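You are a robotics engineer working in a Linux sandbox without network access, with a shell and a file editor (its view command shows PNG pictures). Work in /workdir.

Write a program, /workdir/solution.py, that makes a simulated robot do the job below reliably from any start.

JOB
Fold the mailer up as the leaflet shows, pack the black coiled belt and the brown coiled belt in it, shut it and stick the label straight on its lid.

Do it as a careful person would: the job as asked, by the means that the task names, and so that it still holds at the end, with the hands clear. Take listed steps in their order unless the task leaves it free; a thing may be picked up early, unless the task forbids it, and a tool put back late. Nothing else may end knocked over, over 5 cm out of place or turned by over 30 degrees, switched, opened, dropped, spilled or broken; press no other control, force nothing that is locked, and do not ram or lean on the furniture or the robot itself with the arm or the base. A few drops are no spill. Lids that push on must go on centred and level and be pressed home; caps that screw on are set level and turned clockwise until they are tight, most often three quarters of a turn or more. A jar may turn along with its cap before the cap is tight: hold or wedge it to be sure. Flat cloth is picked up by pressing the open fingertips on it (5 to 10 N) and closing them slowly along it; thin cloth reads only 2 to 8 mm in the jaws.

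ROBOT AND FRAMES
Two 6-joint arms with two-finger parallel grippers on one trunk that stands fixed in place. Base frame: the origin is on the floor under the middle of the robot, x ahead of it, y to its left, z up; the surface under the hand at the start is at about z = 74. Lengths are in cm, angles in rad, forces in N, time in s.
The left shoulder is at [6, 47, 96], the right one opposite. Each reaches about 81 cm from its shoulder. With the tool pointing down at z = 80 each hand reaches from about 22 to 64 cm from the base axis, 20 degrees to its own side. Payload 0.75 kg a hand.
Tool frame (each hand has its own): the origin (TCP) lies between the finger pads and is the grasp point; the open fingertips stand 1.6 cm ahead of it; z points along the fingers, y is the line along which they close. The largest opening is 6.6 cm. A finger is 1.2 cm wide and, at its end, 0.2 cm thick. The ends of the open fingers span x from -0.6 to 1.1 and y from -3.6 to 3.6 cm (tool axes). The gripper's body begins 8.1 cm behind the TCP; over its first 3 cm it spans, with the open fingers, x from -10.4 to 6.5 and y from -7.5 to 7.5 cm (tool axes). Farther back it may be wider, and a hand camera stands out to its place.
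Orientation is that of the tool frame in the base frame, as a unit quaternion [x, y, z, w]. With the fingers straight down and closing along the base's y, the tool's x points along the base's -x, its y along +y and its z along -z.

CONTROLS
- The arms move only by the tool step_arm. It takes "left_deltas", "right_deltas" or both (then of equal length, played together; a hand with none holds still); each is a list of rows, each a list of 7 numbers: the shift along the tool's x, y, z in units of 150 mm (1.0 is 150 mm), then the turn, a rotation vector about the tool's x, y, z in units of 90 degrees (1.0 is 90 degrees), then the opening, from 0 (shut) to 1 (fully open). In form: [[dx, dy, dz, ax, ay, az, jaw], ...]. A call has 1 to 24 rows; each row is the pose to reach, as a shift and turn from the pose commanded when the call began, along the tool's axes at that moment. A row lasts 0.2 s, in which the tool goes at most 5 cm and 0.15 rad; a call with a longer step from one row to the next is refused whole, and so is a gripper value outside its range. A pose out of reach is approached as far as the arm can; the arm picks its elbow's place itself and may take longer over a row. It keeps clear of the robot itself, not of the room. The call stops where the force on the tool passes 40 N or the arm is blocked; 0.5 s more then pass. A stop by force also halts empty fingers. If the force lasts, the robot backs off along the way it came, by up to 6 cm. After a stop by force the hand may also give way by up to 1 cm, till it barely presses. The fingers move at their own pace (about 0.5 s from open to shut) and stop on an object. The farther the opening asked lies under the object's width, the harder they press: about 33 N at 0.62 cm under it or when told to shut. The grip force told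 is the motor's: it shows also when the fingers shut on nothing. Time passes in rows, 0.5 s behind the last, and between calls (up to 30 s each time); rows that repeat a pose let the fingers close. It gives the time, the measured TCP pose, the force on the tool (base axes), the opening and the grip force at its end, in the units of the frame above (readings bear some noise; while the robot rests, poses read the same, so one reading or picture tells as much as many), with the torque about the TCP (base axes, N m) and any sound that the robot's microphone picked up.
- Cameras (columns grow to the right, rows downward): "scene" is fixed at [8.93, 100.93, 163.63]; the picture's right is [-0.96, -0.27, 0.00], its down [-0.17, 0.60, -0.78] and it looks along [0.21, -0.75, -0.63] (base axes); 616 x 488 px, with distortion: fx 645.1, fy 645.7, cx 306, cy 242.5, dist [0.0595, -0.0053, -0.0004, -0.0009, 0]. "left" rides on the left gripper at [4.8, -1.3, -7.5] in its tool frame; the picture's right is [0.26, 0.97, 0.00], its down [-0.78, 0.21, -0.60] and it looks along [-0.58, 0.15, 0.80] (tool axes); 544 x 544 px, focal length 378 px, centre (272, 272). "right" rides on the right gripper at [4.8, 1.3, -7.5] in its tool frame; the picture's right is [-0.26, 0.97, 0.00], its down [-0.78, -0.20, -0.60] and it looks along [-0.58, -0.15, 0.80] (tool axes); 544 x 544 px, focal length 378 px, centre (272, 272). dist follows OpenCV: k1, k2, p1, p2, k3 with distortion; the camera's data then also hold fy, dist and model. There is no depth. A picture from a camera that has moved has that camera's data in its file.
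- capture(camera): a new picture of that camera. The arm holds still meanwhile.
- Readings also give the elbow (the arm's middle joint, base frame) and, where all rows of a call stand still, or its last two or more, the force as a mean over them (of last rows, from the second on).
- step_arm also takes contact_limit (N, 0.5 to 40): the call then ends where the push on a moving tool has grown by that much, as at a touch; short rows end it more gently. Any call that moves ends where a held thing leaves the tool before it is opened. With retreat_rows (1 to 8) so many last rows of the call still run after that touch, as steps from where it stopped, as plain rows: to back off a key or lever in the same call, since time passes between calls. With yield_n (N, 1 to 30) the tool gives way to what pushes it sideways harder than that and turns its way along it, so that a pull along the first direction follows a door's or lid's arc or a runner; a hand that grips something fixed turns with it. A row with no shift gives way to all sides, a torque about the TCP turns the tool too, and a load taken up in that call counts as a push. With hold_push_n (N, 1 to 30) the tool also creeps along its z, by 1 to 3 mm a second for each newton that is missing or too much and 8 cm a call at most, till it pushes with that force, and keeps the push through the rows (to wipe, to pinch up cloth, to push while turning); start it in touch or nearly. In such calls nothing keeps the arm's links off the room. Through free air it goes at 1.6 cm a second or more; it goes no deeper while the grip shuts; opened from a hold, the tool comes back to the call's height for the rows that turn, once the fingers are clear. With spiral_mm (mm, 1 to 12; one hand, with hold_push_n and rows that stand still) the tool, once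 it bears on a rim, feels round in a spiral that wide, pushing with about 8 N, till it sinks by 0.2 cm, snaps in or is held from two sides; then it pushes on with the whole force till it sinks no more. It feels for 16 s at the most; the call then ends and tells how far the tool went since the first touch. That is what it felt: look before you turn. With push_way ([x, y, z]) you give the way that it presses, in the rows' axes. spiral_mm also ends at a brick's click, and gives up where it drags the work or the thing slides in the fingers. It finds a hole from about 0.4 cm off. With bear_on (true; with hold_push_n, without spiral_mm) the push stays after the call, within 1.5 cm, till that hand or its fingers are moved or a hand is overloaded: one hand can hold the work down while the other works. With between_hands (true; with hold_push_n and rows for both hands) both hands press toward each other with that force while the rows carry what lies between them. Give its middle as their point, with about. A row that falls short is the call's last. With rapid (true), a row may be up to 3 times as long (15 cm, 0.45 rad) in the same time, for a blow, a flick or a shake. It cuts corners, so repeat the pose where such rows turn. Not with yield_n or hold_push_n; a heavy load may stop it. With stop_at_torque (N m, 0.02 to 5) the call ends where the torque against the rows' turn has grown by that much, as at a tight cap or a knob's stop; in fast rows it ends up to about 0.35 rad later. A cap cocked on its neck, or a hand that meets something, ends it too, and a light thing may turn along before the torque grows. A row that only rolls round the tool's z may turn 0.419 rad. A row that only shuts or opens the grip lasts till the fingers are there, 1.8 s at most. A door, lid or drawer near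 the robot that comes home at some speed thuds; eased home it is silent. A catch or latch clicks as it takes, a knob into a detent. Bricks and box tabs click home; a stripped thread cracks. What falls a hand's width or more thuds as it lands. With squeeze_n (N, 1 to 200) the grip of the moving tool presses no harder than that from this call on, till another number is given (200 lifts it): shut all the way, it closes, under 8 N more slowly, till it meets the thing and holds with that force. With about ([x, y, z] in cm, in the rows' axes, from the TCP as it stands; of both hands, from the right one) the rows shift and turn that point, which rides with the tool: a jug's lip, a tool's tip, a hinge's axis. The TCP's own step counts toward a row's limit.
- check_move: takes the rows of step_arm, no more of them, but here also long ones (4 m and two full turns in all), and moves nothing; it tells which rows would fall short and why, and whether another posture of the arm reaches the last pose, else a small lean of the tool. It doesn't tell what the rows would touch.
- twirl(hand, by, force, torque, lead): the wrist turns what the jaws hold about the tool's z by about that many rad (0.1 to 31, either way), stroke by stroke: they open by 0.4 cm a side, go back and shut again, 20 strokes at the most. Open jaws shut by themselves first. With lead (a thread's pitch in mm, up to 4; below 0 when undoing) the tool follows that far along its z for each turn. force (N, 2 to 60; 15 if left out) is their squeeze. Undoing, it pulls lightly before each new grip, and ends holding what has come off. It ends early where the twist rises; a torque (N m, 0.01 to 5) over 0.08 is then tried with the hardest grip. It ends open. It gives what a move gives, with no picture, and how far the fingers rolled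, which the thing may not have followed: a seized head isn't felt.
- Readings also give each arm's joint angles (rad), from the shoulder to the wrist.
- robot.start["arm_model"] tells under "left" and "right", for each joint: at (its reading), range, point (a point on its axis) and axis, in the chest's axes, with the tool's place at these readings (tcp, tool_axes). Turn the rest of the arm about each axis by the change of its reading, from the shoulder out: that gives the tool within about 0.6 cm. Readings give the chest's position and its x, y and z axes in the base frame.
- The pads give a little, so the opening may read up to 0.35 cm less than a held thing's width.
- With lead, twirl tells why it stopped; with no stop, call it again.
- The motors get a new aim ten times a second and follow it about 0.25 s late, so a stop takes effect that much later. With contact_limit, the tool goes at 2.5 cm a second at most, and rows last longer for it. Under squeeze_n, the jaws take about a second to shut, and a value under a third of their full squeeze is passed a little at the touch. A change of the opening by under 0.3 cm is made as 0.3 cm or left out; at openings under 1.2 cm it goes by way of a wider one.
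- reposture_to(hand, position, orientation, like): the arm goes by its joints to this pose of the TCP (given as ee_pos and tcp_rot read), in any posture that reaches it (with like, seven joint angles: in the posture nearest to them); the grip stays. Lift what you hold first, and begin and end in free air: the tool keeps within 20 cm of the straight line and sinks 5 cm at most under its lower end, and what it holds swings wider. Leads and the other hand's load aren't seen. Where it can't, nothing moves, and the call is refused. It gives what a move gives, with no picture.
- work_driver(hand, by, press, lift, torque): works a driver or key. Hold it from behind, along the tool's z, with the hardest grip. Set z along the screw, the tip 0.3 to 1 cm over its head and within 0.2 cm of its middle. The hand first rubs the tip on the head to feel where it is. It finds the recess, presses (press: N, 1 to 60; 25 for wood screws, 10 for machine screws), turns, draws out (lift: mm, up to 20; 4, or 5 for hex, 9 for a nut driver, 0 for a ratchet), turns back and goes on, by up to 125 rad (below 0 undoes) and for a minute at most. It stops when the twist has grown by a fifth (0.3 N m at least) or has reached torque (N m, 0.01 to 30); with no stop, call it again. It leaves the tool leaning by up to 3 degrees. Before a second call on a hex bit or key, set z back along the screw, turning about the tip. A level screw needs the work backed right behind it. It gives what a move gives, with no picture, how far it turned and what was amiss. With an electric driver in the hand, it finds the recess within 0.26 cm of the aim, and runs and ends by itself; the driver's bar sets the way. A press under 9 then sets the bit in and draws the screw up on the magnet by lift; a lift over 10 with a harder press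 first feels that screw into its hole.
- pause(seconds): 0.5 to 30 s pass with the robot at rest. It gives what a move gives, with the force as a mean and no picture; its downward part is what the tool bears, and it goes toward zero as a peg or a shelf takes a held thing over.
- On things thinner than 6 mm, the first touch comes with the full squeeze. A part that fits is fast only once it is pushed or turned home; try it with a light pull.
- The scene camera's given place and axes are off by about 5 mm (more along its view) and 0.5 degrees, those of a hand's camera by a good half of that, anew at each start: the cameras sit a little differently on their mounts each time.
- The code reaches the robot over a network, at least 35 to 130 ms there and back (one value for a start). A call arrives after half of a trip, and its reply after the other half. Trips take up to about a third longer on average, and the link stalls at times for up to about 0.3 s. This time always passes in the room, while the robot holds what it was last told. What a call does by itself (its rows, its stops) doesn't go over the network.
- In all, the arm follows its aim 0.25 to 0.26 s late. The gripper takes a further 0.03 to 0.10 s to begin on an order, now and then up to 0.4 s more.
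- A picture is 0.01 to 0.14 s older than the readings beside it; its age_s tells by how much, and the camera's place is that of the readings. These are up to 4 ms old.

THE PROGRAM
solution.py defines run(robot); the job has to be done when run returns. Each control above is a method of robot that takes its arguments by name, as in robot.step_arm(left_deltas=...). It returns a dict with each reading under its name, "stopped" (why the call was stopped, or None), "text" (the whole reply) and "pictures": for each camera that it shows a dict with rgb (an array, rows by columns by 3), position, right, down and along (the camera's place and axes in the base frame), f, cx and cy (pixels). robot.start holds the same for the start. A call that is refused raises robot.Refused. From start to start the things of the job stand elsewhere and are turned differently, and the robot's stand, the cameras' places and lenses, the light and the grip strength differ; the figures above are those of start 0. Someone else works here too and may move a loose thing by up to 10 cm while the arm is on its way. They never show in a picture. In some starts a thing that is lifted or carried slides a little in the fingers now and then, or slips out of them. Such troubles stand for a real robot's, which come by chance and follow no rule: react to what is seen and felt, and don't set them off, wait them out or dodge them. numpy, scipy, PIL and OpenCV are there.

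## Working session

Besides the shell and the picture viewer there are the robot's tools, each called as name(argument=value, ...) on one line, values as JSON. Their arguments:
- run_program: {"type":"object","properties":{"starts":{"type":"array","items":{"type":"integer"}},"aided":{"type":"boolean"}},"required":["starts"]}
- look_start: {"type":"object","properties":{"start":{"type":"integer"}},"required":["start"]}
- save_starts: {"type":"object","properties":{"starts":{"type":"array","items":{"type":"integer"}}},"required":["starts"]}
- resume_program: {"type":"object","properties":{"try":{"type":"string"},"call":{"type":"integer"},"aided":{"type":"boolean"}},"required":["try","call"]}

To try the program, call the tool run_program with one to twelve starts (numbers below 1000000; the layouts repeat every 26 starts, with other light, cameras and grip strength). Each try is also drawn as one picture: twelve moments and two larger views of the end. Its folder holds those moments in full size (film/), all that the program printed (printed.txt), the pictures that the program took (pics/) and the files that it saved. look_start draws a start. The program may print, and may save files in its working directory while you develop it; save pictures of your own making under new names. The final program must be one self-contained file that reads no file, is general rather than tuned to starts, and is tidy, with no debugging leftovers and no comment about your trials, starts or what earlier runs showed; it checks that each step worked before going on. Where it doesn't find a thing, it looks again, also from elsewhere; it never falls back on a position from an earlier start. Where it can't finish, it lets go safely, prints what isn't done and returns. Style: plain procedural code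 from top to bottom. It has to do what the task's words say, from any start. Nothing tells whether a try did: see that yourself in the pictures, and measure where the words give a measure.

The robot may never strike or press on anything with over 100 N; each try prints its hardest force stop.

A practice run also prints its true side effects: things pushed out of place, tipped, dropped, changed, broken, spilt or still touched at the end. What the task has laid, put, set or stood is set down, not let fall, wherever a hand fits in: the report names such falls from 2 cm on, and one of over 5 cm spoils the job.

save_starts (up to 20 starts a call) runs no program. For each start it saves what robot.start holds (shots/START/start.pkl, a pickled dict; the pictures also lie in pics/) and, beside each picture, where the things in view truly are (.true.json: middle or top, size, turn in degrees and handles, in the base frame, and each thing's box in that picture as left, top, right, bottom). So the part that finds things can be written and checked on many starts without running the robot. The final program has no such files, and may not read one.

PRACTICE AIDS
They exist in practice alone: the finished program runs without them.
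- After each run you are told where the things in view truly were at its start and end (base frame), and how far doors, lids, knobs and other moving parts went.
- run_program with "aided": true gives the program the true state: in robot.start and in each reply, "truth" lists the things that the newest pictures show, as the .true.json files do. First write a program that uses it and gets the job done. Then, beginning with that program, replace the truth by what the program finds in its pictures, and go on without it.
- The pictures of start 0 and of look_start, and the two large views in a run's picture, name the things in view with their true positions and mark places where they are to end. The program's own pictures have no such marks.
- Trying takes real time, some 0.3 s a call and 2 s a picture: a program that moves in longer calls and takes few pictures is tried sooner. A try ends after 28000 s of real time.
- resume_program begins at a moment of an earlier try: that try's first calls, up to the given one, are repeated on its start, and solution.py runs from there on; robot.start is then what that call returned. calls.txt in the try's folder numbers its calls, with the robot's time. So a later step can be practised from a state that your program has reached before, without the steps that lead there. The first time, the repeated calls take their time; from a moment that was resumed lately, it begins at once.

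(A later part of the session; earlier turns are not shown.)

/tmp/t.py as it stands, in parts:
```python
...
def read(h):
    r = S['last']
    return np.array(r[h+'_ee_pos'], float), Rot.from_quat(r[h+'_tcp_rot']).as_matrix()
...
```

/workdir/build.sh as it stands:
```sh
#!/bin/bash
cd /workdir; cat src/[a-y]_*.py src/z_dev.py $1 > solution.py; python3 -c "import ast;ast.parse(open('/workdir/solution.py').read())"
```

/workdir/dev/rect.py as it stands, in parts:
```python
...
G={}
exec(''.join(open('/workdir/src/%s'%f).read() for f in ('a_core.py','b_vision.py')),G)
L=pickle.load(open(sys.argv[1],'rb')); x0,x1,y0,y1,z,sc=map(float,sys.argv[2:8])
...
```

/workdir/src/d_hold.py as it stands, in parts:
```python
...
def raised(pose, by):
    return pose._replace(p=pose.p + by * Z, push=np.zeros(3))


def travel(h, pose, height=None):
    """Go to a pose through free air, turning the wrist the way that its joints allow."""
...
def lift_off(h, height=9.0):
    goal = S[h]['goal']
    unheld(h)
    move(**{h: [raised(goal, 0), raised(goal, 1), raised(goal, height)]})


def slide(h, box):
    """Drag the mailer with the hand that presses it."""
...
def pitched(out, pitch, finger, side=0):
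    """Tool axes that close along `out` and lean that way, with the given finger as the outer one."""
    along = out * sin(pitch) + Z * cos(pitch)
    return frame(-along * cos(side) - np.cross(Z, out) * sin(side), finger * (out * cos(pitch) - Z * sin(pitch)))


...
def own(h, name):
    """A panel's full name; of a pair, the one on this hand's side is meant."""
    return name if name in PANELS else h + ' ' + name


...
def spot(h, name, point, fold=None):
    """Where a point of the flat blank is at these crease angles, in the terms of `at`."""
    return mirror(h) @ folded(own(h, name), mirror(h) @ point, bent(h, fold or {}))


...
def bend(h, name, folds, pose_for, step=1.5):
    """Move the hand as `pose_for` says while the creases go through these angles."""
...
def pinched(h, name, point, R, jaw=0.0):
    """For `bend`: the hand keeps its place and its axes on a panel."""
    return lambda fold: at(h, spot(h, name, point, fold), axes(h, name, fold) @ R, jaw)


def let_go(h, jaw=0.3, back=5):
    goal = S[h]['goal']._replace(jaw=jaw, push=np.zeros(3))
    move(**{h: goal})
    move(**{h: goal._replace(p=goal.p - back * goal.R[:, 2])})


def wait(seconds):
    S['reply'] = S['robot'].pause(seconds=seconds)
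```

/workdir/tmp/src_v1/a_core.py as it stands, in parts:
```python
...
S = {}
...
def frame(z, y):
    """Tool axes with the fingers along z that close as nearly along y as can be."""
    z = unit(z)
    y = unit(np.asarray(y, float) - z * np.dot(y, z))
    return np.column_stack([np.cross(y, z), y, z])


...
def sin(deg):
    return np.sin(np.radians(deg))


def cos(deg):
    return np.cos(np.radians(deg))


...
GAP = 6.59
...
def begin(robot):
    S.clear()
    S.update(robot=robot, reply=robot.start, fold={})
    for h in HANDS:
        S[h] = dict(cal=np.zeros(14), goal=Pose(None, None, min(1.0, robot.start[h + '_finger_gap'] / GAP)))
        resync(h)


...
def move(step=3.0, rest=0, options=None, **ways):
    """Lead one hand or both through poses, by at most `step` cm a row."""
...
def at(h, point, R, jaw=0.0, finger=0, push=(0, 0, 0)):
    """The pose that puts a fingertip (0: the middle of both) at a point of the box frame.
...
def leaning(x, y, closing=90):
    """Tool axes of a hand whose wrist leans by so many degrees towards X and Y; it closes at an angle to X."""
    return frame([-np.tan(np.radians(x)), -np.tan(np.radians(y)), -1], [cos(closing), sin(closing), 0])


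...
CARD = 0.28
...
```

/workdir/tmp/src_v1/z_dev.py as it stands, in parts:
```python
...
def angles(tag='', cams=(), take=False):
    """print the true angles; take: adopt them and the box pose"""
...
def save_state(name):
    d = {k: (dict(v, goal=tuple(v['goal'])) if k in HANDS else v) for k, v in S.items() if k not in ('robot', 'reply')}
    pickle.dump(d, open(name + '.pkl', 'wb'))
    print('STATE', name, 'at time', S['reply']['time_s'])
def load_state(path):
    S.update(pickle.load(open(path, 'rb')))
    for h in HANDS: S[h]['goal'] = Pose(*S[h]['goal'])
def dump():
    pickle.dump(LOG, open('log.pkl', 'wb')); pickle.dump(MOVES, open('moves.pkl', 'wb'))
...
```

resume_program(try="057_start20", call=265, aided=true)

```text
start 20: the program ran to its end; ended at 592 s after 65 calls; force stops 0; side effects: pk box left side is still touched; pk box left inner is still touched; picture: runs/062_start20/film.png
truly, at the start (base frame, cm): mailer middle [33.8, 1.6, 74.1], turned -84.0 degrees; coiled belt middle [61.7, 25.5, 74.9], turned -159.0 degrees; mailer inside top [34.2, 1.7, 74.3], turned -84.0 degrees; coiled belt middle [31.9, 36.9, 74.9], turned 130.0 degrees; label middle [37.5, -29.2, 81.5], turned -101.0 degrees; mailer left inner wall middle [32.0, 19.8, 74.1], turned to -0.0 degrees (shut 90.0, open 0.0); mailer left wall top middle [32.3, 16.6, 74.1], turned to -0.0 degrees (shut 90.0, open 0.0); mailer left back ear middle [40.7, 13.1, 74.1], turned to 0.0 degrees (shut 90.0, open 0.0); mailer left outer wall middle [32.6, 13.4, 74.1], turned to -0.0 degrees (shut 90.0, open 0.0); coiled belt middle [48.4, 30.8, 74.9], turned -130.0 degrees; mailer left lid wing middle [48.8, 13.0, 74.1], turned to 0.0 degrees (shut 90.0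, open 0.0); mailer right front ear middle [26.9, -9.9, 74.1], turned to -0.0 degrees (shut 90.0, open 0.0); mailer left front ear middle [24.8, 11.5, 74.1], turned to -0.0 degrees (shut 90.0, open 0.0); mailer right outer wall middle [35.0, -10.1, 74.1], turned to -0.0 degrees (shut 90.0, open 0.0); mailer right wall top middle [35.3, -13.4, 74.1], turned to -0.0 degrees (shut 90.0, open 0.0); mailer front wall middle [25.8, 0.8, 74.1], turned to 0.0 degrees (shut 90.0, open 0.0)
truly, at the end (base frame, cm): mailer middle [39.3, 8.7, 74.2], turned -89.0 degrees; coiled belt middle [61.7, 25.5, 74.9], turned -159.0 degrees; mailer inside top [39.7, 8.7, 74.3], turned -89.0 degrees; label middle [37.5, -29.2, 81.5], turned -101.0 degrees; mailer left wall top middle [39.2, 17.1, 80.1], turned to 81.7 degrees (shut 90.0, open 0.0); mailer left inner wall middle [39.2, 16.8, 77.3], turned to 98.7 degrees (shut 90.0, open 0.0); mailer left outer wall middle [39.2, 17.5, 77.1], turned to 90.2 degrees (shut 90.0, open 0.0); mailer left front ear middle [36.2, 17.1, 77.0], turned to 89.7 degrees (shut 90.0, open 0.0); mailer left back ear middle [42.1, 17.2, 77.0], turned to 89.7 degrees (shut 90.0, open 0.0); mailer right wall top middle [39.4, 0.1, 80.0], turned to 95.0 degrees (shut 90.0, open 0.0); mailer right lid wing middle [44.8, -1.1, 85.1], turned to 0.1 degrees (shut 90.0, open 0.0); mailer left lid wing middle [44.5, 18.6, 85.1], turned to 1.4 degrees (shut 90.0, open 0.0); mailer front wall middle [34.1, 8.6, 77.1], turned to 89.2 degrees (shut 90.0, open 0.0); mailer right inner wall middle [39.4, 0.5, 77.1], turned to 84.3 degrees (shut 90.0, open 0.0); mailer right outer wall middle [39.4, -0.2, 77.1], turned to 89.5 degrees (shut 90.0, open 0.0); mailer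 right front ear middle [36.4, 0.1, 77.0], turned to 89.4 degrees (shut 90.0, open 0.0)
truly, parts that move: mailer left inner wall turns from 90 (shut) to 0 (open) degrees: -0 at the start, -0 to 98.7 on the way, 98.7 at the end; mailer left wall top turns from 90 (shut) to 0 (open) degrees: -0 at the start, -0 to 82.8 on the way, 81.7 at the end; mailer left back ear turns from 90 (shut) to 0 (open) degrees: 0 at the start, 0 to 89.9 on the way, 89.7 at the end; mailer left outer wall turns from 90 (shut) to 0 (open) degrees: -0 at the start, -0 to 90.4 on the way, 90.2 at the end; mailer left lid wing turns from 90 (shut) to 0 (open) degrees: 0 at the start, 0 to 1.4 on the way, 1.4 at the end; mailer right front ear turns from 90 (shut) to 0 (open) degrees: -0 at the start, -0 to 90 on the way, 89.4 at the end; mailer left front ear turns from 90 (shut) to 0 (open) degrees: -0 at the start, -0 to 90 on the way, 89.7 at the end; mailer right outer wall turns from 90 (shut) to 0 (open) degrees: -0 at the start, -0 to 90.4 on the way, 89.5 at the end
slid t=509 (0.0 0.2 0.1 y0 t0) front=89 back=89 lid=-1 lfe=90 lw=1 lo=90 lt=82 li=98 rfe=82
   pry in 0.01 [-2.2  20.81  0.06] 13:-0.08 25:-0.07 35:-0.01 46:0.06 
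pried t=522 (0.2 0.3 0.1 y0 t0) front=89 back=89 lfe=90 lw=1 lo=90 lt=82 li=98 rfe=82 rbe=87 rt=12 ri=30
rest t=524 (0.2 0.3 0.1 y0 t0) front=89 back=89 lid=-1 lfe=90 lw=1 lo=90 lt=82 li=98 rfe=82 rbe=87 ri=10
scooped t=533 9.8 6.4 18.8 foot 20.20 4.77 gap 6.59 0.1 tip [-2.19 15.16  4.67] F [-0.51  0.89 -4.4 ]
lift t=535 35.3 7.8 19.9 foot 16.86 9.36 gap 6.59 0.0 tip [-2.18 12.98  9.06] F [-0.51  0.69 -3.8 ]
lift t=538 90.4 6.9 15.9 foot 6.33 12.23 gap 6.59 0.0 tip [-2.02  5.65 10.04] F [-3.7   6.85  3.  ]
lift t=540 90.4 41.2 25.0 foot 2.83 8.93 gap 6.55 0.0 tip [-1.99  4.65  9.36] F [-2.09  6.07  7.7 ]
lift t=542 88.6 98.0 22.5 foot 3.06 3.05 gap 6.52 0.0 tip [-1.96  4.54  7.93] F [ 1.22 -1.28 10.8 ]
eased t=553 (0.1 -0.0 0.1 y0 t0) front=89 back=89 lid=-1 lfe=90 lbe=90 lw=1 lo=90 lt=82 li=98 ro=50 rt=57 ri=12
STATE s4 at time 552.8
roll t=569 84.3 76.8 15.3 foot 2.78 6.61 gap 6.59 0.0 tip [-0.9   8.2   6.72] F [-5.84  9.32  1.2 ]
roll t=571 87.7 95.9 24.8 foot 3.11 3.15 gap 4.41 0.3 tip [-0.78  6.9   4.34] F [-4.92  8.53  2.  ]
roll t=573 90.3 99.1 56.2 foot 5.65 0.48 gap 2.24 1.1 tip [-0.74  7.81  3.04] F [  6.56 -11.31  -1.4 ]
squeezed t=575 90.0 69.1 111.0 foot 8.20 0.29 gap 0.82 32.4 tip [-0.74  8.47  3.27] F [ 4.52 -8.34 -2.5 ]
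eased t=577 90.0 69.7 110.4 foot 8.20 0.28 gap 0.87 11.8 tip [-0.85  8.5   3.15] F [  7.46 -10.99  -3.6 ]
  ** roll t=579 heard : click
dragged t=579 89.7 81.6 98.7 foot 8.19 0.15 gap 0.93 8.9 tip [-0.91  8.54  2.11] F [ 2.15 -3.27 11.7 ]
free t=582 89.6 81.5 97.7 foot 8.07 0.15 gap 2.6 0.0 tip [-2.01  8.27  8.68] F [ 0.1 -0.1 -3.5]
side t=582 (-0.0 -0.1 0.1 y0 t0) front=89 back=89 lid=-1 lfe=90 lw=1 lo=90 lt=82 li=98 rfe=89 ro=90 rt=82 ri=98
STATE s5 at time 582.5
pressed t=589 89.5 95.2 84.1 foot 8.08 -0.00 gap 0.0 25.9 tip [-1.02  8.44  6.19] F [-0.71  0.89 24.8 ]
side t=591 (0.0 0.0 0.2 y0 t0) front=89 lid=-1 lfe=90 lbe=90 lw=1 lo=90 lt=82 li=99 rfe=89 rbe=89 ro=90 rt=95 ri=84
STATE s6 at time 591.3
```

```bash
cd /workdir && cat > src/f_shut.py <<'EOF'
# ---------------------------------------------------------------- the lid

def fold_tuck_flap(h, top=125):
    R, point = frame([-sin(20), -cos(20), 0], Z), np.array([23.2, 4.9, CARD / 2])
    grip, opened = pinched(h, 'tuck', point, R), pinched(h, 'tuck', point, R, 0.6)
    travel(h, pinched(h, 'tuck', point - 5.5 * R[:, 2], R, 0.6)({}))
    S['moving'] = ('tuck',)
    move(step=1.2, rest=1, **{h: [opened({}), grip({}), grip({})]})
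    print('gap', S['reply'][h + '_finger_gap'], S['reply'][h + '_grasp_force'])
    bend(h, 'tuck', [{'tuck': 60, 'lid': -5}, {'tuck': top, 'lid': -10}], grip)
    angles('tuck top', (h, 'scene'))
    wait(5)
    bend(h, 'tuck', [{'tuck': 70, 'lid': 0}], grip)
    let_go(h, 0.4, 6)
    S['moving'] = ()


def fold_wing(h, top=165):
    def pushing(fold):
        a = fold['wing']
        R = leaning(np.interp(a, [30, 130], [8, -17]), 55, 35)
        return at(h, spot(h, 'wing', [15.6, 11.4, -0.6], fold), R)
    start = pushing({'wing': -20})
    travel(h, start._replace(p=start.p - 4 * start.R[:, 2]))
    move(**{h: start})
    S['fold'][own(h, 'wing')] = -20
    bend(h, 'wing', [{'wing': 60}], pushing, step=1)
    angles('wing 60', (h, 'scene'))
    bend(h, 'wing', [{'wing': top}], pushing, step=1)
    angles('wing top', (h, 'scene'))
    wait(8)
    bend(h, 'wing', [{'wing': 75}], pushing)
    S['fold'][own(h, 'wing')] = 95
    let_go(h, 0.0)


def steady_box(h):
    R = leaning(-10, 40, 0)
    travel(h, at(h, [0, 8.45, 9], R))
    move(step=0.5, **{h: [at(h, [0, 8.45, 6.8], R), at(h, [0, 8.45, 6.4], R, push=-16 * Z)]})


def shut_lid(h, y=2.5):
    def closing(fold):
        lean = min(25, 90 - fold['lid'] - fold['tuck'] / 2)
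        back = spot(h, 'lid', [18.9, y, -0.05], fold)
        jaw = 1.0
        if fold['lid'] > 42:
            way = back - spot(h, 'tuck', [23.4, y, -0.05], fold)
            lean = -np.degrees(np.arctan2(way[2], way[0]))
            jaw = np.linalg.norm(way) / GAP
        return at(h, back, pitched(X, lean, 1, -15), jaw, 1)

    def pressing(fold):
        back = spot(h, 'lid', [18.9, y, -0.05], fold)
        return at(h, back, pitched(X, np.interp(fold['lid'], [68, 82], [-25, 0]), 1, -15), np.interp(fold['lid'], [68, 82], [0.45, 0.75]), 1)
    rest = S['fold']['tuck']
    start = closing({'lid': -7, 'tuck': rest})
    travel(h, raised(start, 6))
    S['moving'] = ('lid', 'tuck')
    move(**{h: start})
    S['fold']['lid'] = -7
    for fold in ({'lid': 20}, {'lid': 40}, {'lid': 48, 'tuck': rest + 5}, {'lid': 53, 'tuck': 116}, {'lid': 68, 'tuck': 110}):
        bend(h, 'lid', [{'tuck': rest, **fold}], closing, step=0.8)
        angles('lid', (h, 'scene'))
    bend(h, 'lid', [{'lid': 90, 'tuck': 90}], pressing, step=0.8)
    angles('down', (h, 'scene'))
    move(step=0.5, **{h: S[h]['goal']._replace(push=-12 * Z)})
    angles('pressed', (h, 'scene'))
    lift_off(h)
    S['moving'] = ()
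EOF
cat > dev/e16.py <<'EOF'
def run(robot):
    begin(robot)
    load_state('/workdir/runs/062_start20/s6.pkl'); h='right'
    S['tag']='tuck'; travel(h,at(h,[0,22,20],leaning(0,30,0))); fold_tuck_flap(h); angles('tuck',('scene',h),take=True); save_state('s1')
    S['tag']='wing'; fold_wing(h); angles('wing',('scene',h),take=True); save_state('s2')
    S['tag']='swap'; let_go('left',0.5,7); travel('left',at('left',[0,24,16],leaning(0,30,35))); steady_box('right')
    S['tag']='wing2'; fold_wing('left'); angles('wing',('scene','left'),take=True); save_state('s3')
    S['tag']='shut'; travel('left',at('left',[4,16,24],leaning(10,20,0))); shut_lid('left'); angles('shut',('scene','left'),take=True); wait(20); angles('later',('scene','left'),take=True); save_state('s4')
    dump()
EOF
./build.sh dev/e16.py && python3 dev/dry.py runs/062_start20/s6.pkl | grep -v "left left"; grep -n "591.3\|582.5" runs/062_start20/calls.txt
```

```text
  !! BOX tuck right right wing 0.4 tool point [-2.8 -2.6 -5. ] tcp [ 4.55 -6.56 15.2 ] {'front': 89, 'back': 89, 'lid': -9, 'lfe': 90, 'lbe': 90, 'rfe': 89, 'rbe': 89, 'rw': 0, 'ro': 90, 'rt': 95, 'ri': 84, 'tuck': 114, 'lw': 1, 'lo': 90, 'lt': 82, 'li': 99}
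  !! BOX wing right lid 0.2 tool point [-2.2  -1.99 -3.47] tcp [ 3.46 -5.5  11.8 ] {'front': 89, 'back': 89, 'lfe': 90, 'lbe': 90, 'rfe': 89, 'rbe': 89, 'rw': 165, 'ro': 90, 'rt': 95, 'ri': 84, 'tuck': 70, 'lw': 1, 'lo': 90, 'lt': 82, 'li': 99}
  !! BOX swap left front 0.5 tool point [ 2.03 -3.22 -2.45] tcp [-1.8   8.08  5.93]
  !! BOX wing2 left lid 0.2 tool point [-2.2   1.99 -3.47] tcp [ 3.46  5.5  11.8 ] {'front': 89, 'back': 89, 'lfe': 90, 'lbe': 90, 'rfe': 89, 'rbe': 89, 'rw': 95, 'ro': 90, 'rt': 95, 'ri': 84, 'tuck': 70, 'lw': 165, 'lo': 90, 'lt': 82, 'li': 99}
  !! SLACK shut left -0.5 [43.68 10.26 96.55] [-0.74  1.08  0.21 -0.13  2.34  0.81]
  !! HANDS shut left 0.3 at tool point [ -9.32  -2.2  -11.9 ]
dry: calls 38 pics 0 time 123
321:321 582.5 s step_arm
328:328 591.3 s step_arm
```

```bash
cd /workdir && python3 - <<'EOF'
s=open('src/f_shut.py').read()
s=s.replace("lean = min(25, 90","lean = min(12, 90").replace("[18.9, y, -0.05]","[19.2, y, -0.05]")
s=s.replace("pitched(X, lean, 1, -15), jaw, 1)","pitched(X, lean, -1, -15), jaw, -1)")
s=s.replace("[-25, 0]), 1, -15), np.interp(fold['lid'], [68, 82], [0.45, 0.75]), 1)","[-25, 0]), -1, -15), np.interp(fold['lid'], [68, 82], [0.45, 0.75]), -1)")
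s=s.replace("[8, -17]), 55, 35)","[8, -22]), 55, 35)").replace("top=165","top=160").replace("top=125","top=118")
open('src/f_shut.py','w').write(s)
s=open('dev/e16.py').read()
s=s.replace("S['tag']='swap'; let_go","S['tag']='swap'; move(right=at(h,[0,24,16],leaning(-10,30,35))); slide('left',np.array([35,6,0.1])); angles('slid',('scene',),take=True); let_go")
open('dev/e16.py','w').write(s)
EOF
./build.sh dev/e16.py && python3 dev/dry.py runs/062_start20/s6.pkl | grep -v "left left"
```

```text
  !! BOX tuck right right wing 0.2 tool point [-2.8 -2.6 -5. ] tcp [ 4.72 -6.56 15.04] {'front': 89, 'back': 89, 'lid': -10, 'lfe': 90, 'lbe': 90, 'rfe': 89, 'rbe': 89, 'rw': 0, 'ro': 90, 'rt': 95, 'ri': 84, 'tuck': 118, 'lw': 1, 'lo': 90, 'lt': 82, 'li': 99}
  !! BOX swap left front 0.5 tool point [ 2.03 -3.22 -2.45] tcp [-1.81  8.05  5.93]
  !! SLACK shut left -0.03 [38.45  8.78 96.41] [-0.86  0.89  0.51 -0.02  2.07 -2.51]
  !! HANDS shut left 0.7 at tool point [ 6.5   2.14 -8.67]
dry: calls 41 pics 0 time 131
```

```bash
cd /workdir && sed -i 's/R = leaning(-10, 40, 0)/R = leaning(-10, 48, 0)/' src/f_shut.py && ./build.sh dev/e16.py && python3 dev/dry.py runs/062_start20/s6.pkl | grep -v "left left"
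```

```text
  !! BOX tuck right right wing 0.2 tool point [-2.8 -2.6 -5. ] tcp [ 4.72 -6.56 15.04] {'front': 89, 'back': 89, 'lid': -10, 'lfe': 90, 'lbe': 90, 'rfe': 89, 'rbe': 89, 'rw': 0, 'ro': 90, 'rt': 95, 'ri': 84, 'tuck': 118, 'lw': 1, 'lo': 90, 'lt': 82, 'li': 99}
  !! BOX swap left front 0.5 tool point [ 2.03 -3.22 -2.45] tcp [-1.81  8.05  5.93]
  !! SLACK shut left -0.03 [38.45  8.78 96.41] [-0.86  0.89  0.51 -0.02  2.07 -2.51]
dry: calls 41 pics 0 time 132
```

resume_program(try="062_start20", call=330, aided=true)

```text
start 20: the program ran to its end; ended at 736 s after 80 calls; force stops 0; side effects: none; picture: runs/063_start20/film.png
truly, at the start (base frame, cm): mailer middle [33.8, 1.6, 74.1], turned -84.0 degrees; coiled belt middle [61.7, 25.5, 74.9], turned -159.0 degrees; mailer inside top [34.2, 1.7, 74.3], turned -84.0 degrees; coiled belt middle [31.9, 36.9, 74.9], turned 130.0 degrees; label middle [37.5, -29.2, 81.5], turned -101.0 degrees; mailer left inner wall middle [32.0, 19.8, 74.1], turned to -0.0 degrees (shut 90.0, open 0.0); mailer left wall top middle [32.3, 16.6, 74.1], turned to -0.0 degrees (shut 90.0, open 0.0); mailer left back ear middle [40.7, 13.1, 74.1], turned to 0.0 degrees (shut 90.0, open 0.0); mailer left outer wall middle [32.6, 13.4, 74.1], turned to -0.0 degrees (shut 90.0, open 0.0); coiled belt middle [48.4, 30.8, 74.9], turned -130.0 degrees; mailer left lid wing middle [48.8, 13.0, 74.1], turned to 0.0 degrees (shut 90.0, open 0.0); mailer right front ear middle [26.9, -9.9, 74.1], turned to -0.0 degrees (shut 90.0, open 0.0); mailer left front ear middle [24.8, 11.5, 74.1], turned to -0.0 degrees (shut 90.0, open 0.0); mailer right outer wall middle [35.0, -10.1, 74.1], turned to -0.0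 degrees (shut 90.0, open 0.0); mailer right wall top middle [35.3, -13.4, 74.1], turned to -0.0 degrees (shut 90.0, open 0.0); mailer front wall middle [25.8, 0.8, 74.1], turned to 0.0 degrees (shut 90.0, open 0.0)
truly, at the end (base frame, cm): mailer middle [27.5, 8.0, 74.1], turned -84.0 degrees; coiled belt middle [61.7, 25.5, 74.9], turned -159.0 degrees; coiled belt middle [31.9, 36.9, 74.9], turned 130.0 degrees; label middle [37.5, -29.2, 81.5], turned -101.0 degrees; mailer tuck flap middle [30.2, 8.3, 91.1], turned to 64.1 degrees (shut 90.0, open 0.0); mailer lid middle [32.6, 8.5, 85.0], turned to -0.3 degrees (shut 90.0, open 0.0); mailer right lid wing middle [32.8, -1.2, 85.1], turned to 23.7 degrees (shut 90.0, open 0.0); mailer right wall top middle [28.4, -0.5, 80.0], turned to 93.9 degrees (shut 90.0, open 0.0); mailer right outer wall middle [28.5, -0.8, 77.1], turned to 89.5 degrees (shut 90.0, open 0.0); mailer left lid wing middle [29.6, 16.1, 85.1], turned to 85.9 degrees (shut 90.0, open 0.0); mailer back wall middle [32.6, 8.5, 77.1], turned to 90.3 degrees (shut 90.0, open 0.0); mailer left wall top middle [26.5, 16.4, 80.1], turned to 80.4 degrees (shut 90.0, open 0.0); mailer left inner wall middle [26.6, 16.1, 77.3], turned to 98.8 degrees (shut 90.0, open 0.0); mailer front wall middle [22.3, 7.4, 77.1], turned to 89.5 degrees (shut 90.0, open 0.0); label feeder middle [41.7, -30.0, 77.7], turned -101.0 degrees; coiled belt middle [48.4, 30.8, 74.9], turned -130.0 degrees
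truly, parts that move: mailer left inner wall turns from 90 (shut) to 0 (open) degrees: -0 at the start, -0 to 99 on the way, 98.8 at the end; mailer left wall top turns from 90 (shut) to 0 (open) degrees: -0 at the start, -0 to 82.8 on the way, 80.4 at the end; mailer left back ear turns from 90 (shut) to 0 (open) degrees: 0 at the start, 0 to 89.9 on the way, 89.5 at the end; mailer left outer wall turns from 90 (shut) to 0 (open) degrees: -0 at the start, -0 to 90.4 on the way, 89.6 at the end; mailer left lid wing turns from 90 (shut) to 0 (open) degrees: 0 at the start, 0 to 145.3 on the way, 85.9 at the end; mailer right front ear turns from 90 (shut) to 0 (open) degrees: -0 at the start, -0 to 90.1 on the way, 89.4 at the end; mailer left front ear turns from 90 (shut) to 0 (open) degrees: -0 at the start, -0 to 90 on the way, 89.4 at the end; mailer right outer wall turns from 90 (shut) to 0 (open) degrees: -0 at the start, -0 to 90.4 on the way, 89.5 at the end
gap 0.17 32.8
tuck top t=611 (0.1 -0.0 0.2 y1 t0) front=89 back=88 lid=-6 tuck=114 lfe=90 lbe=90 lw=1 lo=90 lt=82 li=99 rt=95
tuck t=622 (0.1 -0.1 0.2 y0 t0) front=89 back=90 lid=1 tuck=67 lfe=90 lbe=90 lw=1 lo=90 lt=82 li=99 ro=90 rt=95
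STATE s1 at time 622.4
wing 60 t=630 (-0.4 -0.1 0.2 y0 t0) front=89 back=91 lid=4 lfe=90 lbe=90 lw=1 lo=90 lt=82 li=99 rw=25 ro=90 rt=95 ri=84
wing top t=634 (0.0 0.1 0.3 y1 t1) front=89 back=91 lid=7 tuck=66 lfe=90 lbe=90 lw=1 lo=90 lt=82 li=99 rw=44 ro=90 rt=95
wing t=646 (-1.3 -0.6 0.2 y-3 t0) front=89 back=91 lid=2 tuck=66 lfe=90 lbe=90 lw=1 lo=90 lt=82 li=99 rw=24 ro=90 rt=95
STATE s2 at time 646.5
slid t=651 (0.5 0.0 0.2 y1 t0) front=90 back=91 lid=2 tuck=66 lfe=90 lbe=90 lw=1 lo=90 lt=81 li=99 rw=24 rt=95
wing 60 t=668 (-0.1 0.0 0.3 y1 t1) front=90 back=91 lid=4 lfe=89 lbe=90 lw=38 lo=90 lt=80 li=99 rfe=89 rbe=90 rw=24 ro=90 rt=95 ri=84
wing top t=671 (-0.1 0.0 0.5 y1 t2) lid=-2 lbe=89 lw=145 lo=90 lt=80 li=99 rfe=89 rbe=89 rw=24 ro=90 rt=94 ri=85
wing t=684 (-0.1 0.2 0.1 y0 t0) front=90 back=89 lid=-1 lw=86 lo=90 lt=80 rfe=90 rbe=90 rw=24 ro=90 rt=94 ri=85
STATE s3 at time 684.0
lid t=698 (-2.0 0.0 0.1 y1 t0) front=90 back=90 lid=2 tuck=66 lfe=89 lbe=90 lw=86 lo=90 lt=80 li=99 rfe=89 rbe=89 rw=24 ro=90 rt=94 ri=85
lid t=700 (-4.4 -0.0 0.1 y3 t0) front=90 back=90 lid=2 tuck=66 lfe=90 lbe=90 lw=86 lt=80 li=99 rw=24 ro=90 rt=94
lid t=703 (-10.9 0.7 1.8 y-1 t18) front=90 back=90 lid=-1 tuck=63 lfe=89 lbe=90 lw=86 lt=80 li=99 rw=24 ro=90 rt=94
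  !! REACH shut left  row 10 (row 10: joint 6 at its end (1 is at the shoulder); short by 0.8 cm and 0.052 rad) t=706
lid t=706 (-10.7 0.4 1.5 y-1 t15) front=90 back=90 lid=4 tuck=72 lfe=89 lbe=90 lw=86 lt=80 li=99 rw=24 ro=90 rt=94
  ** shut t=708 stopped in row 2 (left hand) : the held thing left the tool; the commanded pose is now the measured one
lid t=708 (-10.3 0.3 1.4 y0 t14) front=90 back=90 lid=6 tuck=71 lfe=89 lbe=90 lw=86 lt=80 li=99 rw=24 ro=90 rt=94
down t=712 (-10.3 0.1 1.6 y1 t16) front=90 back=90 lid=5 tuck=120 lfe=89 lbe=90 lw=86 lt=80 li=99 rw=24 ro=90 rt=94
pressed t=713 (-10.0 0.0 2.1 y2 t22) front=90 back=90 lid=11 tuck=140 lfe=89 lbe=90 lw=86 lt=80 li=99 rw=24 ro=90 rt=94
shut t=715 (-8.1 2.0 0.2 y-2 t0) front=90 back=90 tuck=64 lfe=89 lbe=90 lw=86 lt=80 li=99 rw=24 ro=90 rt=94
later t=736 (0.0 0.0 0.1 y0 t0) front=90 back=90 tuck=64 lfe=89 lbe=90 lw=86 lt=80 li=99 rw=24 ro=90 rt=94
STATE s4 at time 735.9
```

```bash
cd /workdir && ls runs/063_start20/pics | tail -40 | tr '\n' ' '; cat dev/sheet.py; cat dev/tips.py
```

```text
440_scene.json 440_scene.png 441_left.json 441_left.png 447_left.json 447_left.png 448_scene.json 448_scene.png 450_left.json 450_left.png 451_scene.json 451_scene.png 453_left.json 453_left.png 454_scene.json 454_scene.png 456_left.json 456_left.png 457_scene.json 457_scene.png 459_left.json 459_left.png 460_scene.json 460_scene.png 462_left.json 462_left.png 463_scene.json 463_scene.png 465_left.json 465_left.png 466_scene.json 466_scene.png 468_scene.json 468_scene.png 469_left.json 469_left.png 471_scene.json 471_scene.png 472_left.json 472_left.png import sys,glob
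from PIL import Image, ImageDraw
def sheet(files,out,cols=3,scale=1.0,crop=None):
    ims=[Image.open(f).convert('RGB') for f in files]
    if crop: ims=[i.crop(crop) for i in ims]
    w=int(max(i.width for i in ims)*scale);h=int(max(i.height for i in ims)*scale)
    W=Image.new('RGB',(w*cols,h*((len(ims)+cols-1)//cols)))
    for k,(f,i) in enumerate(zip(files,ims)):
        i=i.resize((int(i.width*scale),int(i.height*scale)),Image.LANCZOS)
        ImageDraw.Draw(i).text((3,3),f.split('/')[-1],fill=(255,255,0))
        W.paste(i,(w*(k%cols),h*(k//cols)))
    W.save(out)
if __name__=='__main__':
    sheet(sys.argv[3:],'/workdir/tmp/s.png',int(sys.argv[1]),float(sys.argv[2]))
"""tips.py RUN hand tag finger [statefile]: goal and true fingertip (box frame) after each call"""
import pickle,sys,numpy as np
np.set_printoptions(precision=2,suppress=True,linewidth=170)
G={}; exec(open('/workdir/src/a_core.py').read(),G)
run,h,tag,fi=sys.argv[1:5]
M=pickle.load(open('/workdir/runs/%s/moves.pkl'%run,'rb')); L=pickle.load(open('/workdir/runs/%s/log.pkl'%run,'rb'))
G['S']['box']=[e['box'] for e in L if e['tag']==tag][0]
for m in M:
    r=m[h]
    if r['tag']!=tag: continue
    g=r['goal']; p,R=r['true']; f=lambda p,R: G['to_box'](p+R@G['tip_in_tool'](g[2],int(fi)))
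    o=m[G['OTHER'][h]]
    print('goal',f(g[0],g[1]),'true',f(p,R),'F',np.array(r['F']),'jaw %.2f'%g[2],'other',G['to_box'](o['true'][0]),np.array(o['F']))
```

View /workdir/runs/063_start20/film.png

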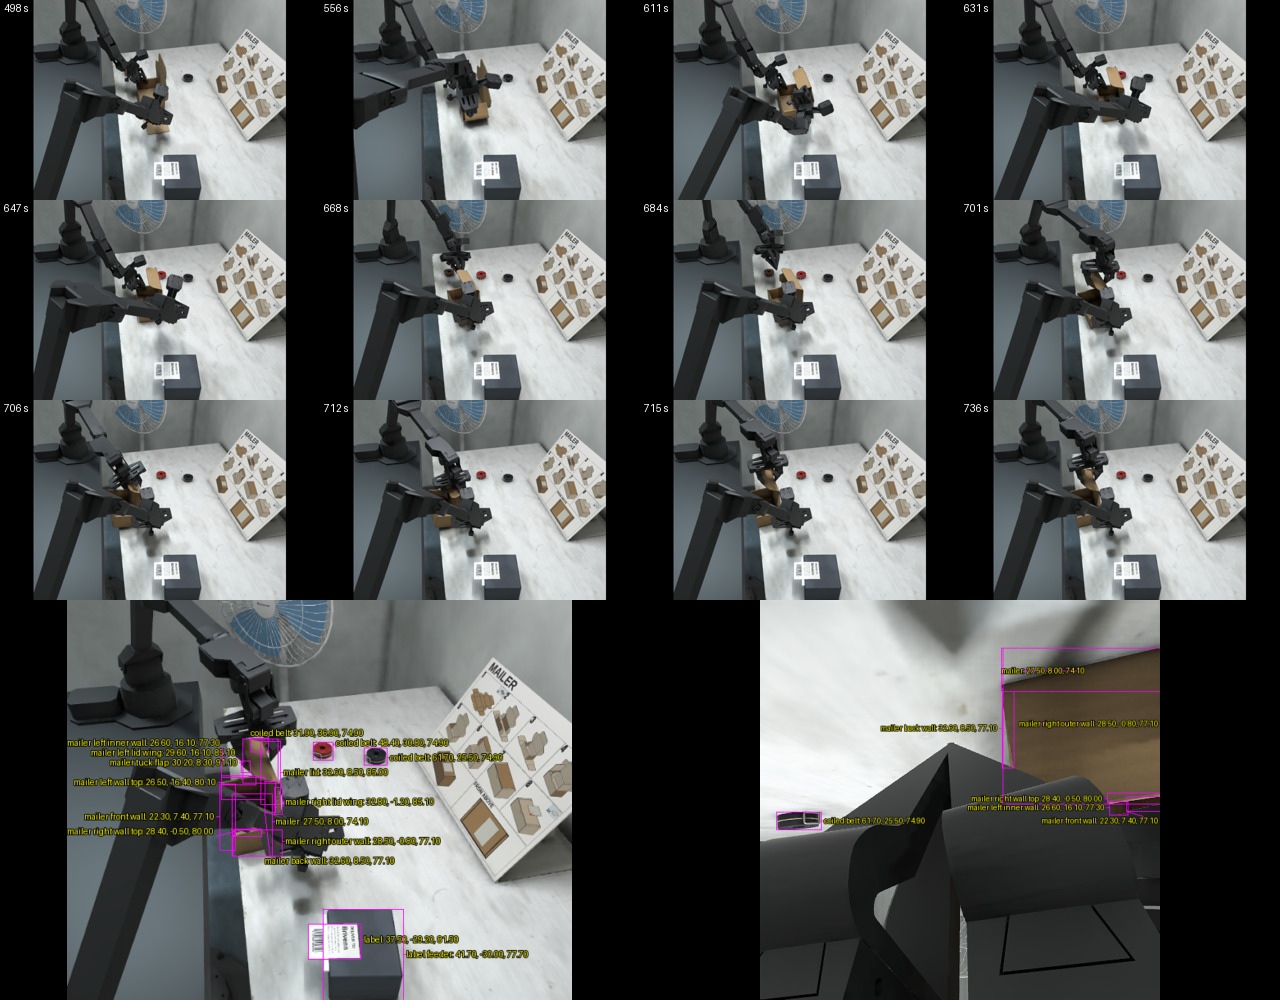

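```bash
cd /workdir && python3 dev/tips.py 063_start20 right wing 0 | cut -c1-150; echo; python3 dev/tips.py 063_start20 right swap 0 | tail -3| cut -c1-150;  python3 dev/tips.py 063_start20 left wing2 0 | cut -c1-150; python3 - <<'EOF'
import pickle,sys
sys.path.insert(0,'/workdir/dev')
from PIL import Image
L=pickle.load(open('/workdir/runs/063_start20/log.pkl','rb'))
ims=[e for e in L if e['tag'] in('wing','wing2') and e['name']!='scene']
W=Image.new('RGB',(400*3,400*2))
for k,e in enumerate(ims[:6]): W.paste(Image.fromarray(e['rgb']).resize((400,400)),(400*(k%3),400*(k//3)))
W.save('/workdir/tmp/s.png')
EOF
```

```text
goal [  7.41 -14.19  12.91] true [  7.32 -14.17  12.94] F [-4.4 -3.1  1.7] jaw 0.00 other [-1.27  8.44  5.95] [0.1 1.7 7.1]
goal [  7.09 -10.92  10.62] true [  6.79 -10.9   10.74] F [-6.8 -3.7  1.6] jaw 0.00 other [-1.27  8.44  5.95] [0.9 1.6 6.2]
goal [  2.3  -10.19  10.54] true [  3.1  -10.96  10.34] F [ 8.2  3.3 -4.1] jaw 0.00 other [-1.37  8.33  5.96] [-0.5  1.5  5.9]
goal [ 3.17 -4.48 10.56] true [ 5.56 -6.39 10.75] F [ -3.7 -11.9   5.3] jaw 0.00 other [-1.26  8.58  5.92] [-3.1  4.3 10.8]
goal [ 1.75 -9.37 10.54] true [ 2.06 -9.58 10.7 ] F [-4.1 -4.5  2.2] jaw 0.00 other [-1.8   7.86  5.94] [-1.8  2.2  7.8]
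goal [ 1.75 -9.37 10.54] true [ 2.05 -9.62 10.68] F [-3.6 -3.8  1.7] jaw 0.00 other [-1.8   7.86  5.94] [-2.   1.1  7.5]
goal [  1.47 -13.46  13.4 ] true [  1.62 -13.41  13.14] F [ 5.5  4.5 -2.5] jaw 0.00 other [-1.79  7.89  5.93] [-1.3  0.6  7.7]

goal [ -1.62 -22.94  16.  ] true [ -2.16 -22.81  15.82] F [ 3.2  1.7 -1.6] jaw 0.00 other [-0.01 24.56 17.37] [ 4.9 -0.8 -0.3]
goal [ 0.68 -8.41  9.  ] true [ 0.43 -8.27  9.06] F [-4.2 -3.7  1.6] jaw 0.00 other [-0.05 24.55 17.39] [ 4.5 -0.6 -0.5]
goal [ 0.68 -8.41  6.4 ] true [ 0.63 -8.37  6.48] F [-1.9 -1.9 20.7] jaw 0.00 other [-0.08 24.55 17.38] [ 3.6 -0.1 -0.5]
goal [ 7.15 14.19 12.95] true [ 7.04 13.96 12.79] F [-4.2  1.5  1.4] jaw 0.00 other [-0.26 -9.42  7.81] [-2.1 -1.8 20.1]
goal [ 6.83 10.92 10.67] true [ 6.75 10.55 10.71] F [-4.7  1.3  2.3] jaw 0.00 other [-0.26 -9.42  7.81] [-1.4 -2.6 19.3]
goal [ 2.04 10.19 10.47] true [ 2.54 10.51 10.55] F [5.8 0.8 0.7] jaw 0.00 other [-0.21 -9.47  7.81] [-1.7 -2.1 19.6]
goal [ 2.91  4.48 10.5 ] true [ 2.74  4.26 10.41] F [-5.   3.4  1.8] jaw 0.00 other [-0.04 -9.61  7.8 ] [-0.3 -1.7 20.7]
goal [ 1.49  9.37 10.44] true [ 1.73  9.41 10.39] F [-3.3  1.4  1.5] jaw 0.00 other [-0.03 -9.6   7.8 ] [ 0.1 -1.4 20.4]
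goal [ 1.49  9.37 10.44] true [ 1.73  9.4  10.42] F [-3.1  0.7  2.2] jaw 0.00 other [-0.04 -9.6   7.8 ] [ 0.5 -1.6 19.9]
goal [ 1.21 13.46 13.31] true [ 1.26 13.49 13.08] F [ 3.8 -2.8 -3.5] jaw 0.00 other [-0.04 -9.59  7.8 ] [ 1.  -0.3 20.1]
```

View /workdir/tmp/s.png

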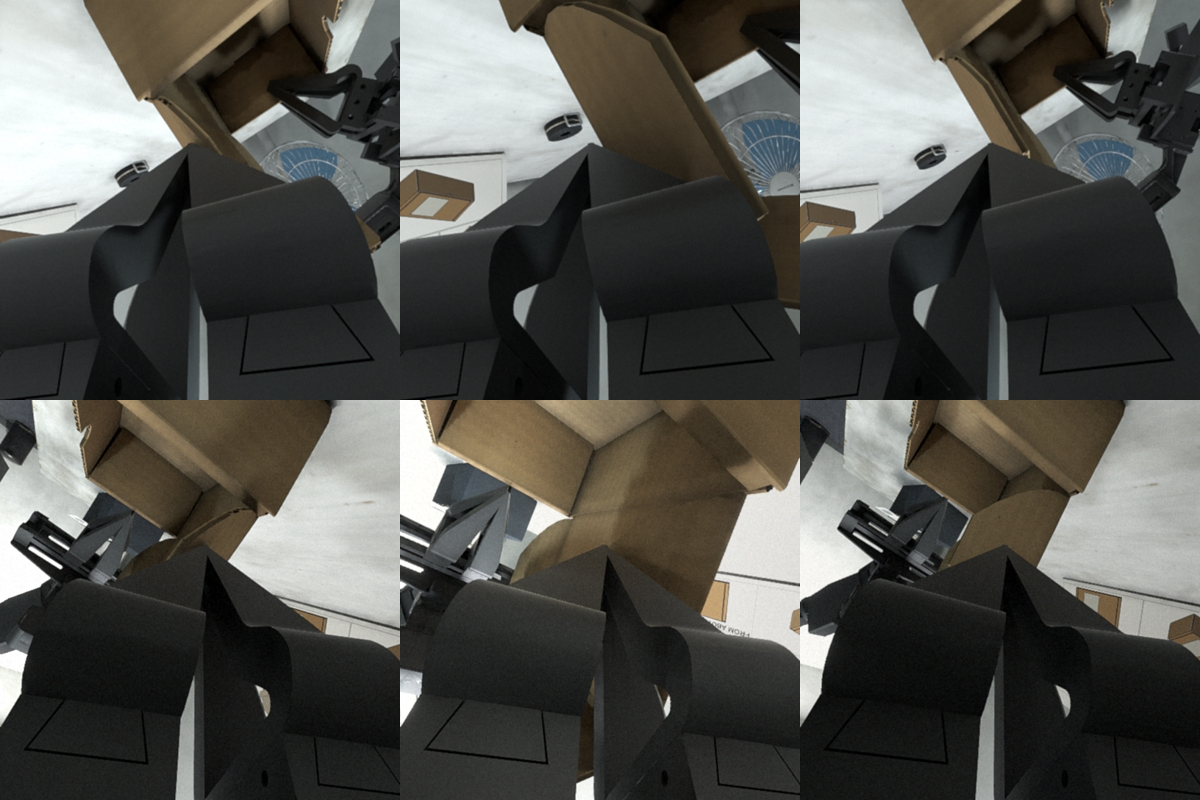

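```bash
cd /workdir && cat > dev/over.py <<'EOF'
"""over.py RUN idx... [-z half_px]: logged pictures with the model (true angles) drawn over them -> tmp/s.png"""
import pickle,sys,glob,numpy as np,cv2
from PIL import Image
G={}
for f in ('a_core','b_vision','z_dev'): exec(open('/workdir/src/%s.py'%f).read(),G)
args=sys.argv[2:]; half=None; plain='-p' in args; args=[a for a in args if a!='-p']
if '-z' in args: k=args.index('-z'); half=int(args[k+1]); args=args[:k]+args[k+2:]
L=pickle.load(open('/workdir/runs/%s/log.pkl'%sys.argv[1],'rb'))
if not args: print(' '.join('%d:%s/%s/%.0f'%(i,e['name'][0],e['tag'],e['t']) for i,e in enumerate(L))); sys.exit()
tiles=[]; N=600 if len(args)<5 else 420
for i in map(int,args):
    e=L[i]; v=e['view']; fold=dict(e['fold'])
    for o in L:
        if abs(o['t']-e['t'])<0.6 and o['truth']:
            T={t['name']:t for t in o['truth']}
            fold.update({n:T['mailer '+k]['now'] for n,k in G['NAMES'].items() if 'mailer '+k in T})
    img=e['rgb']; H,W=img.shape[:2]
    c=G['project'](v,G['placed'](np.array([[0,0,7.]]),e['box']))[0] if half and e['name']=='scene' else np.array([W/2,H/2]); r=half if half and e['name']=='scene' else max(H,W)/2
    s=N/2/r; M=np.array([[s,0,N/2-s*c[0]],[0,s,N/2-s*c[1]]]); im=cv2.warpAffine(img,M,(N,N),flags=cv2.INTER_CUBIC)
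    im=(255*(im/255.)**0.7).astype(np.uint8)
    f=lambda P:(G['project'](v,P)*s+M[:,2])
    if not plain:
      for n,(_,_,_,poly) in G['PANELS'].items():
        P=G['placed'](G['folded'](n,np.c_[np.array(poly),np.full(len(poly),0.14)],fold),e['box'])
        if ((P-v['place'])@v['axes'][:,2]).min()>1: cv2.polylines(im,[(f(P)*16).astype(np.int32)],True,(0,255,0),1,cv2.LINE_AA,4)
      for h,(p,R,jaw) in e['hands'].items():
        for k in (-1,1): cv2.circle(im,tuple(f((p+R@G['tip_in_tool'](jaw,k))[None])[0].astype(int).tolist()),2,(255,0,0),-1)
    cv2.putText(im,'%d %s %.0f'%(i,e['tag'],e['t']),(4,14),0,0.45,(255,255,0)); tiles.append(im)
cols=2 if len(tiles)<5 else 3
while len(tiles)%cols: tiles.append(np.zeros_like(tiles[0]))
Image.fromarray(np.vstack([np.hstack(tiles[i:i+cols]) for i in range(0,len(tiles),cols)])).save('/workdir/tmp/s.png')
EOF
python3 dev/over.py 063_start20; python3 dev/over.py 063_start20 4 5 6 7 -z 90
```

```text
0:r/tuck/611 1:s/tuck/611 2:s/tuck/622 3:r/tuck/622 4:r/wing/630 5:s/wing/630 6:r/wing/634 7:s/wing/634 8:s/wing/646 9:r/wing/646 10:s/swap/651 11:l/wing2/668 12:s/wing2/668 13:l/wing2/671 14:s/wing2/671 15:s/wing2/684 16:l/wing2/684 17:l/shut/698 18:s/shut/698 19:l/shut/700 20:s/shut/700 21:l/shut/703 22:s/shut/703 23:l/shut/706 24:s/shut/706 25:l/shut/708 26:s/shut/708 27:l/shut/712 28:s/shut/712 29:l/shut/713 30:s/shut/713 31:s/shut/715 32:l/shut/715 33:s/shut/736 34:l/shut/736
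```

View /workdir/tmp/s.png

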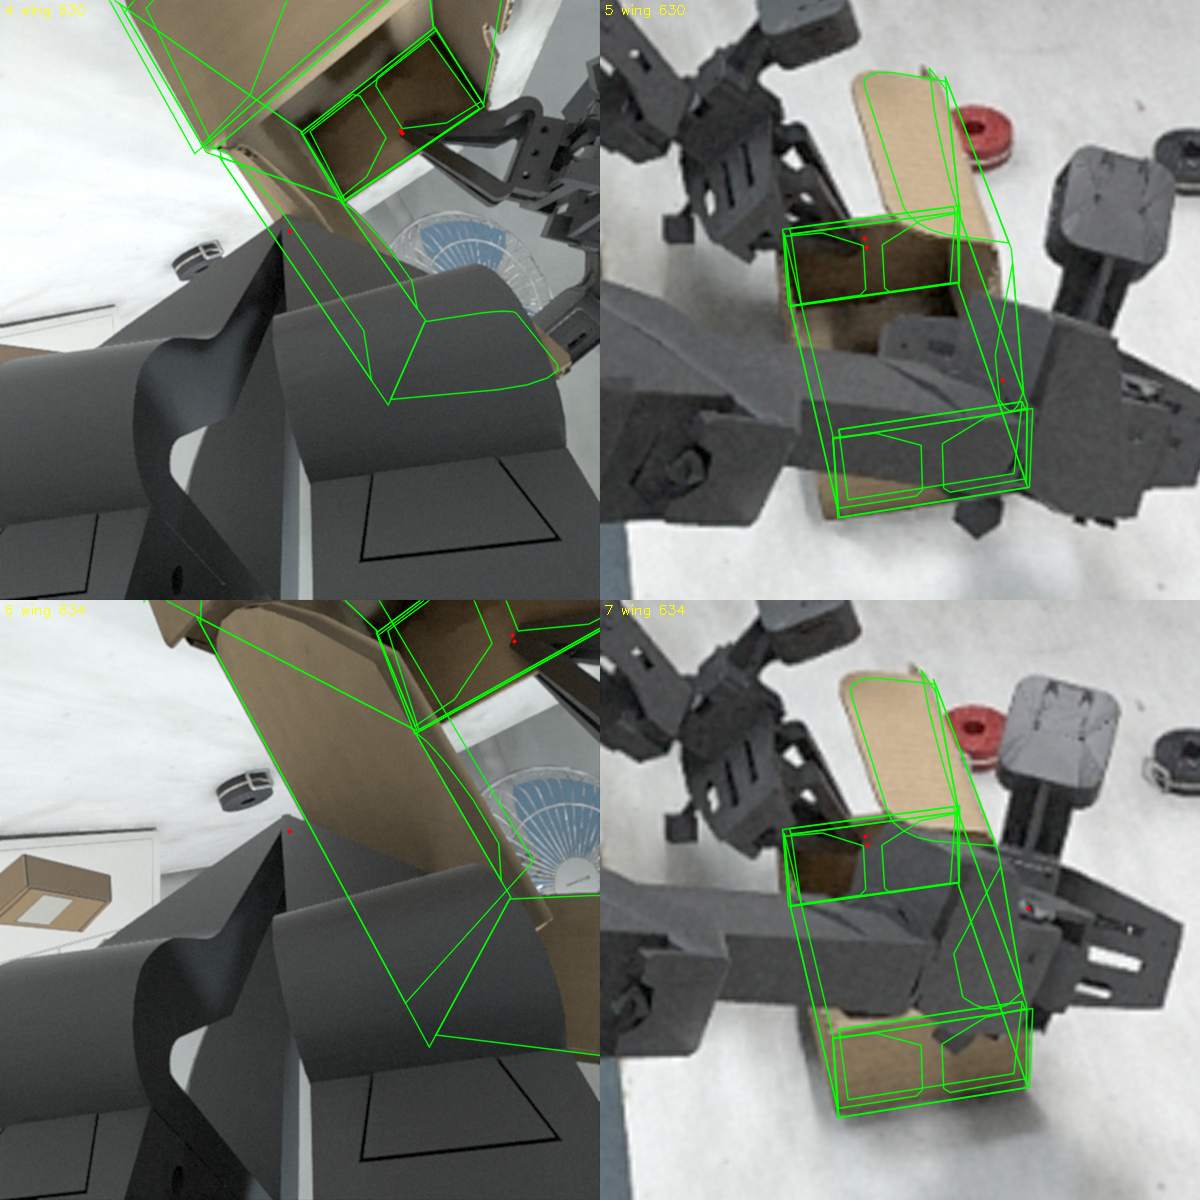

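```bash
cd /workdir && python3 dev/tips.py 063_start20 left shut 1 | cut -c1-150 | head -8; python3 dev/over.py 063_start20 15 18 17 19 -z 90
```

```text
goal [ 4. 16. 24.] true [ 4.02 16.13 24.02] F [ 1.6 -0.9 -2.8] jaw 0.00 other [ -1.17 -10.3    5.49] [ 1.3 -0.5  1.7]
goal [ 0.06  2.5  21.46] true [ 1.17  8.35 22.55] F [-6.   6.9 -2.3] jaw 1.00 other [ -1.23 -10.36   5.36] [-0.5 -0.5  2.4]
goal [ 0.06  2.5  21.46] true [ 0.18  2.47 21.39] F [-3.2  4.9 -0.3] jaw 1.00 other [ -1.24 -10.38   5.32] [-0.1 -0.3  1.4]
goal [ 0.06  2.5  15.46] true [ 0.24  2.54 15.23] F [ 3.3 -4.3  0.7] jaw 1.00 other [ -1.26 -10.38   5.31] [-0.7 -0.4  1.6]
goal [-3.73  2.5  15.17] true [-3.54  2.56 15.33] F [ 7.4 -9.7  0.3] jaw 1.00 other [ -1.26 -10.39   5.29] [-0.4 -0.9  0.9]
goal [-6.23  2.5  13.84] true [-5.92  2.52 13.9 ] F [ 6.7 -8.5 -0.7] jaw 1.00 other [ -1.27 -10.41   5.26] [0.2 0.  0.9]
goal [-4.28  2.5  11.77] true [-4.24  2.52 11.71] F [ 5.1 -8.2 -1. ] jaw 0.55 other [ -1.29 -10.4    5.26] [-0.2 -0.6  0.9]
goal [-3.3   2.5   9.77] true [-3.33  2.33 10.71] F [ 3.1 -5.5  0. ] jaw 0.40 other [ -1.3  -10.42   5.23] [-0.7  0.4  0.4]
```

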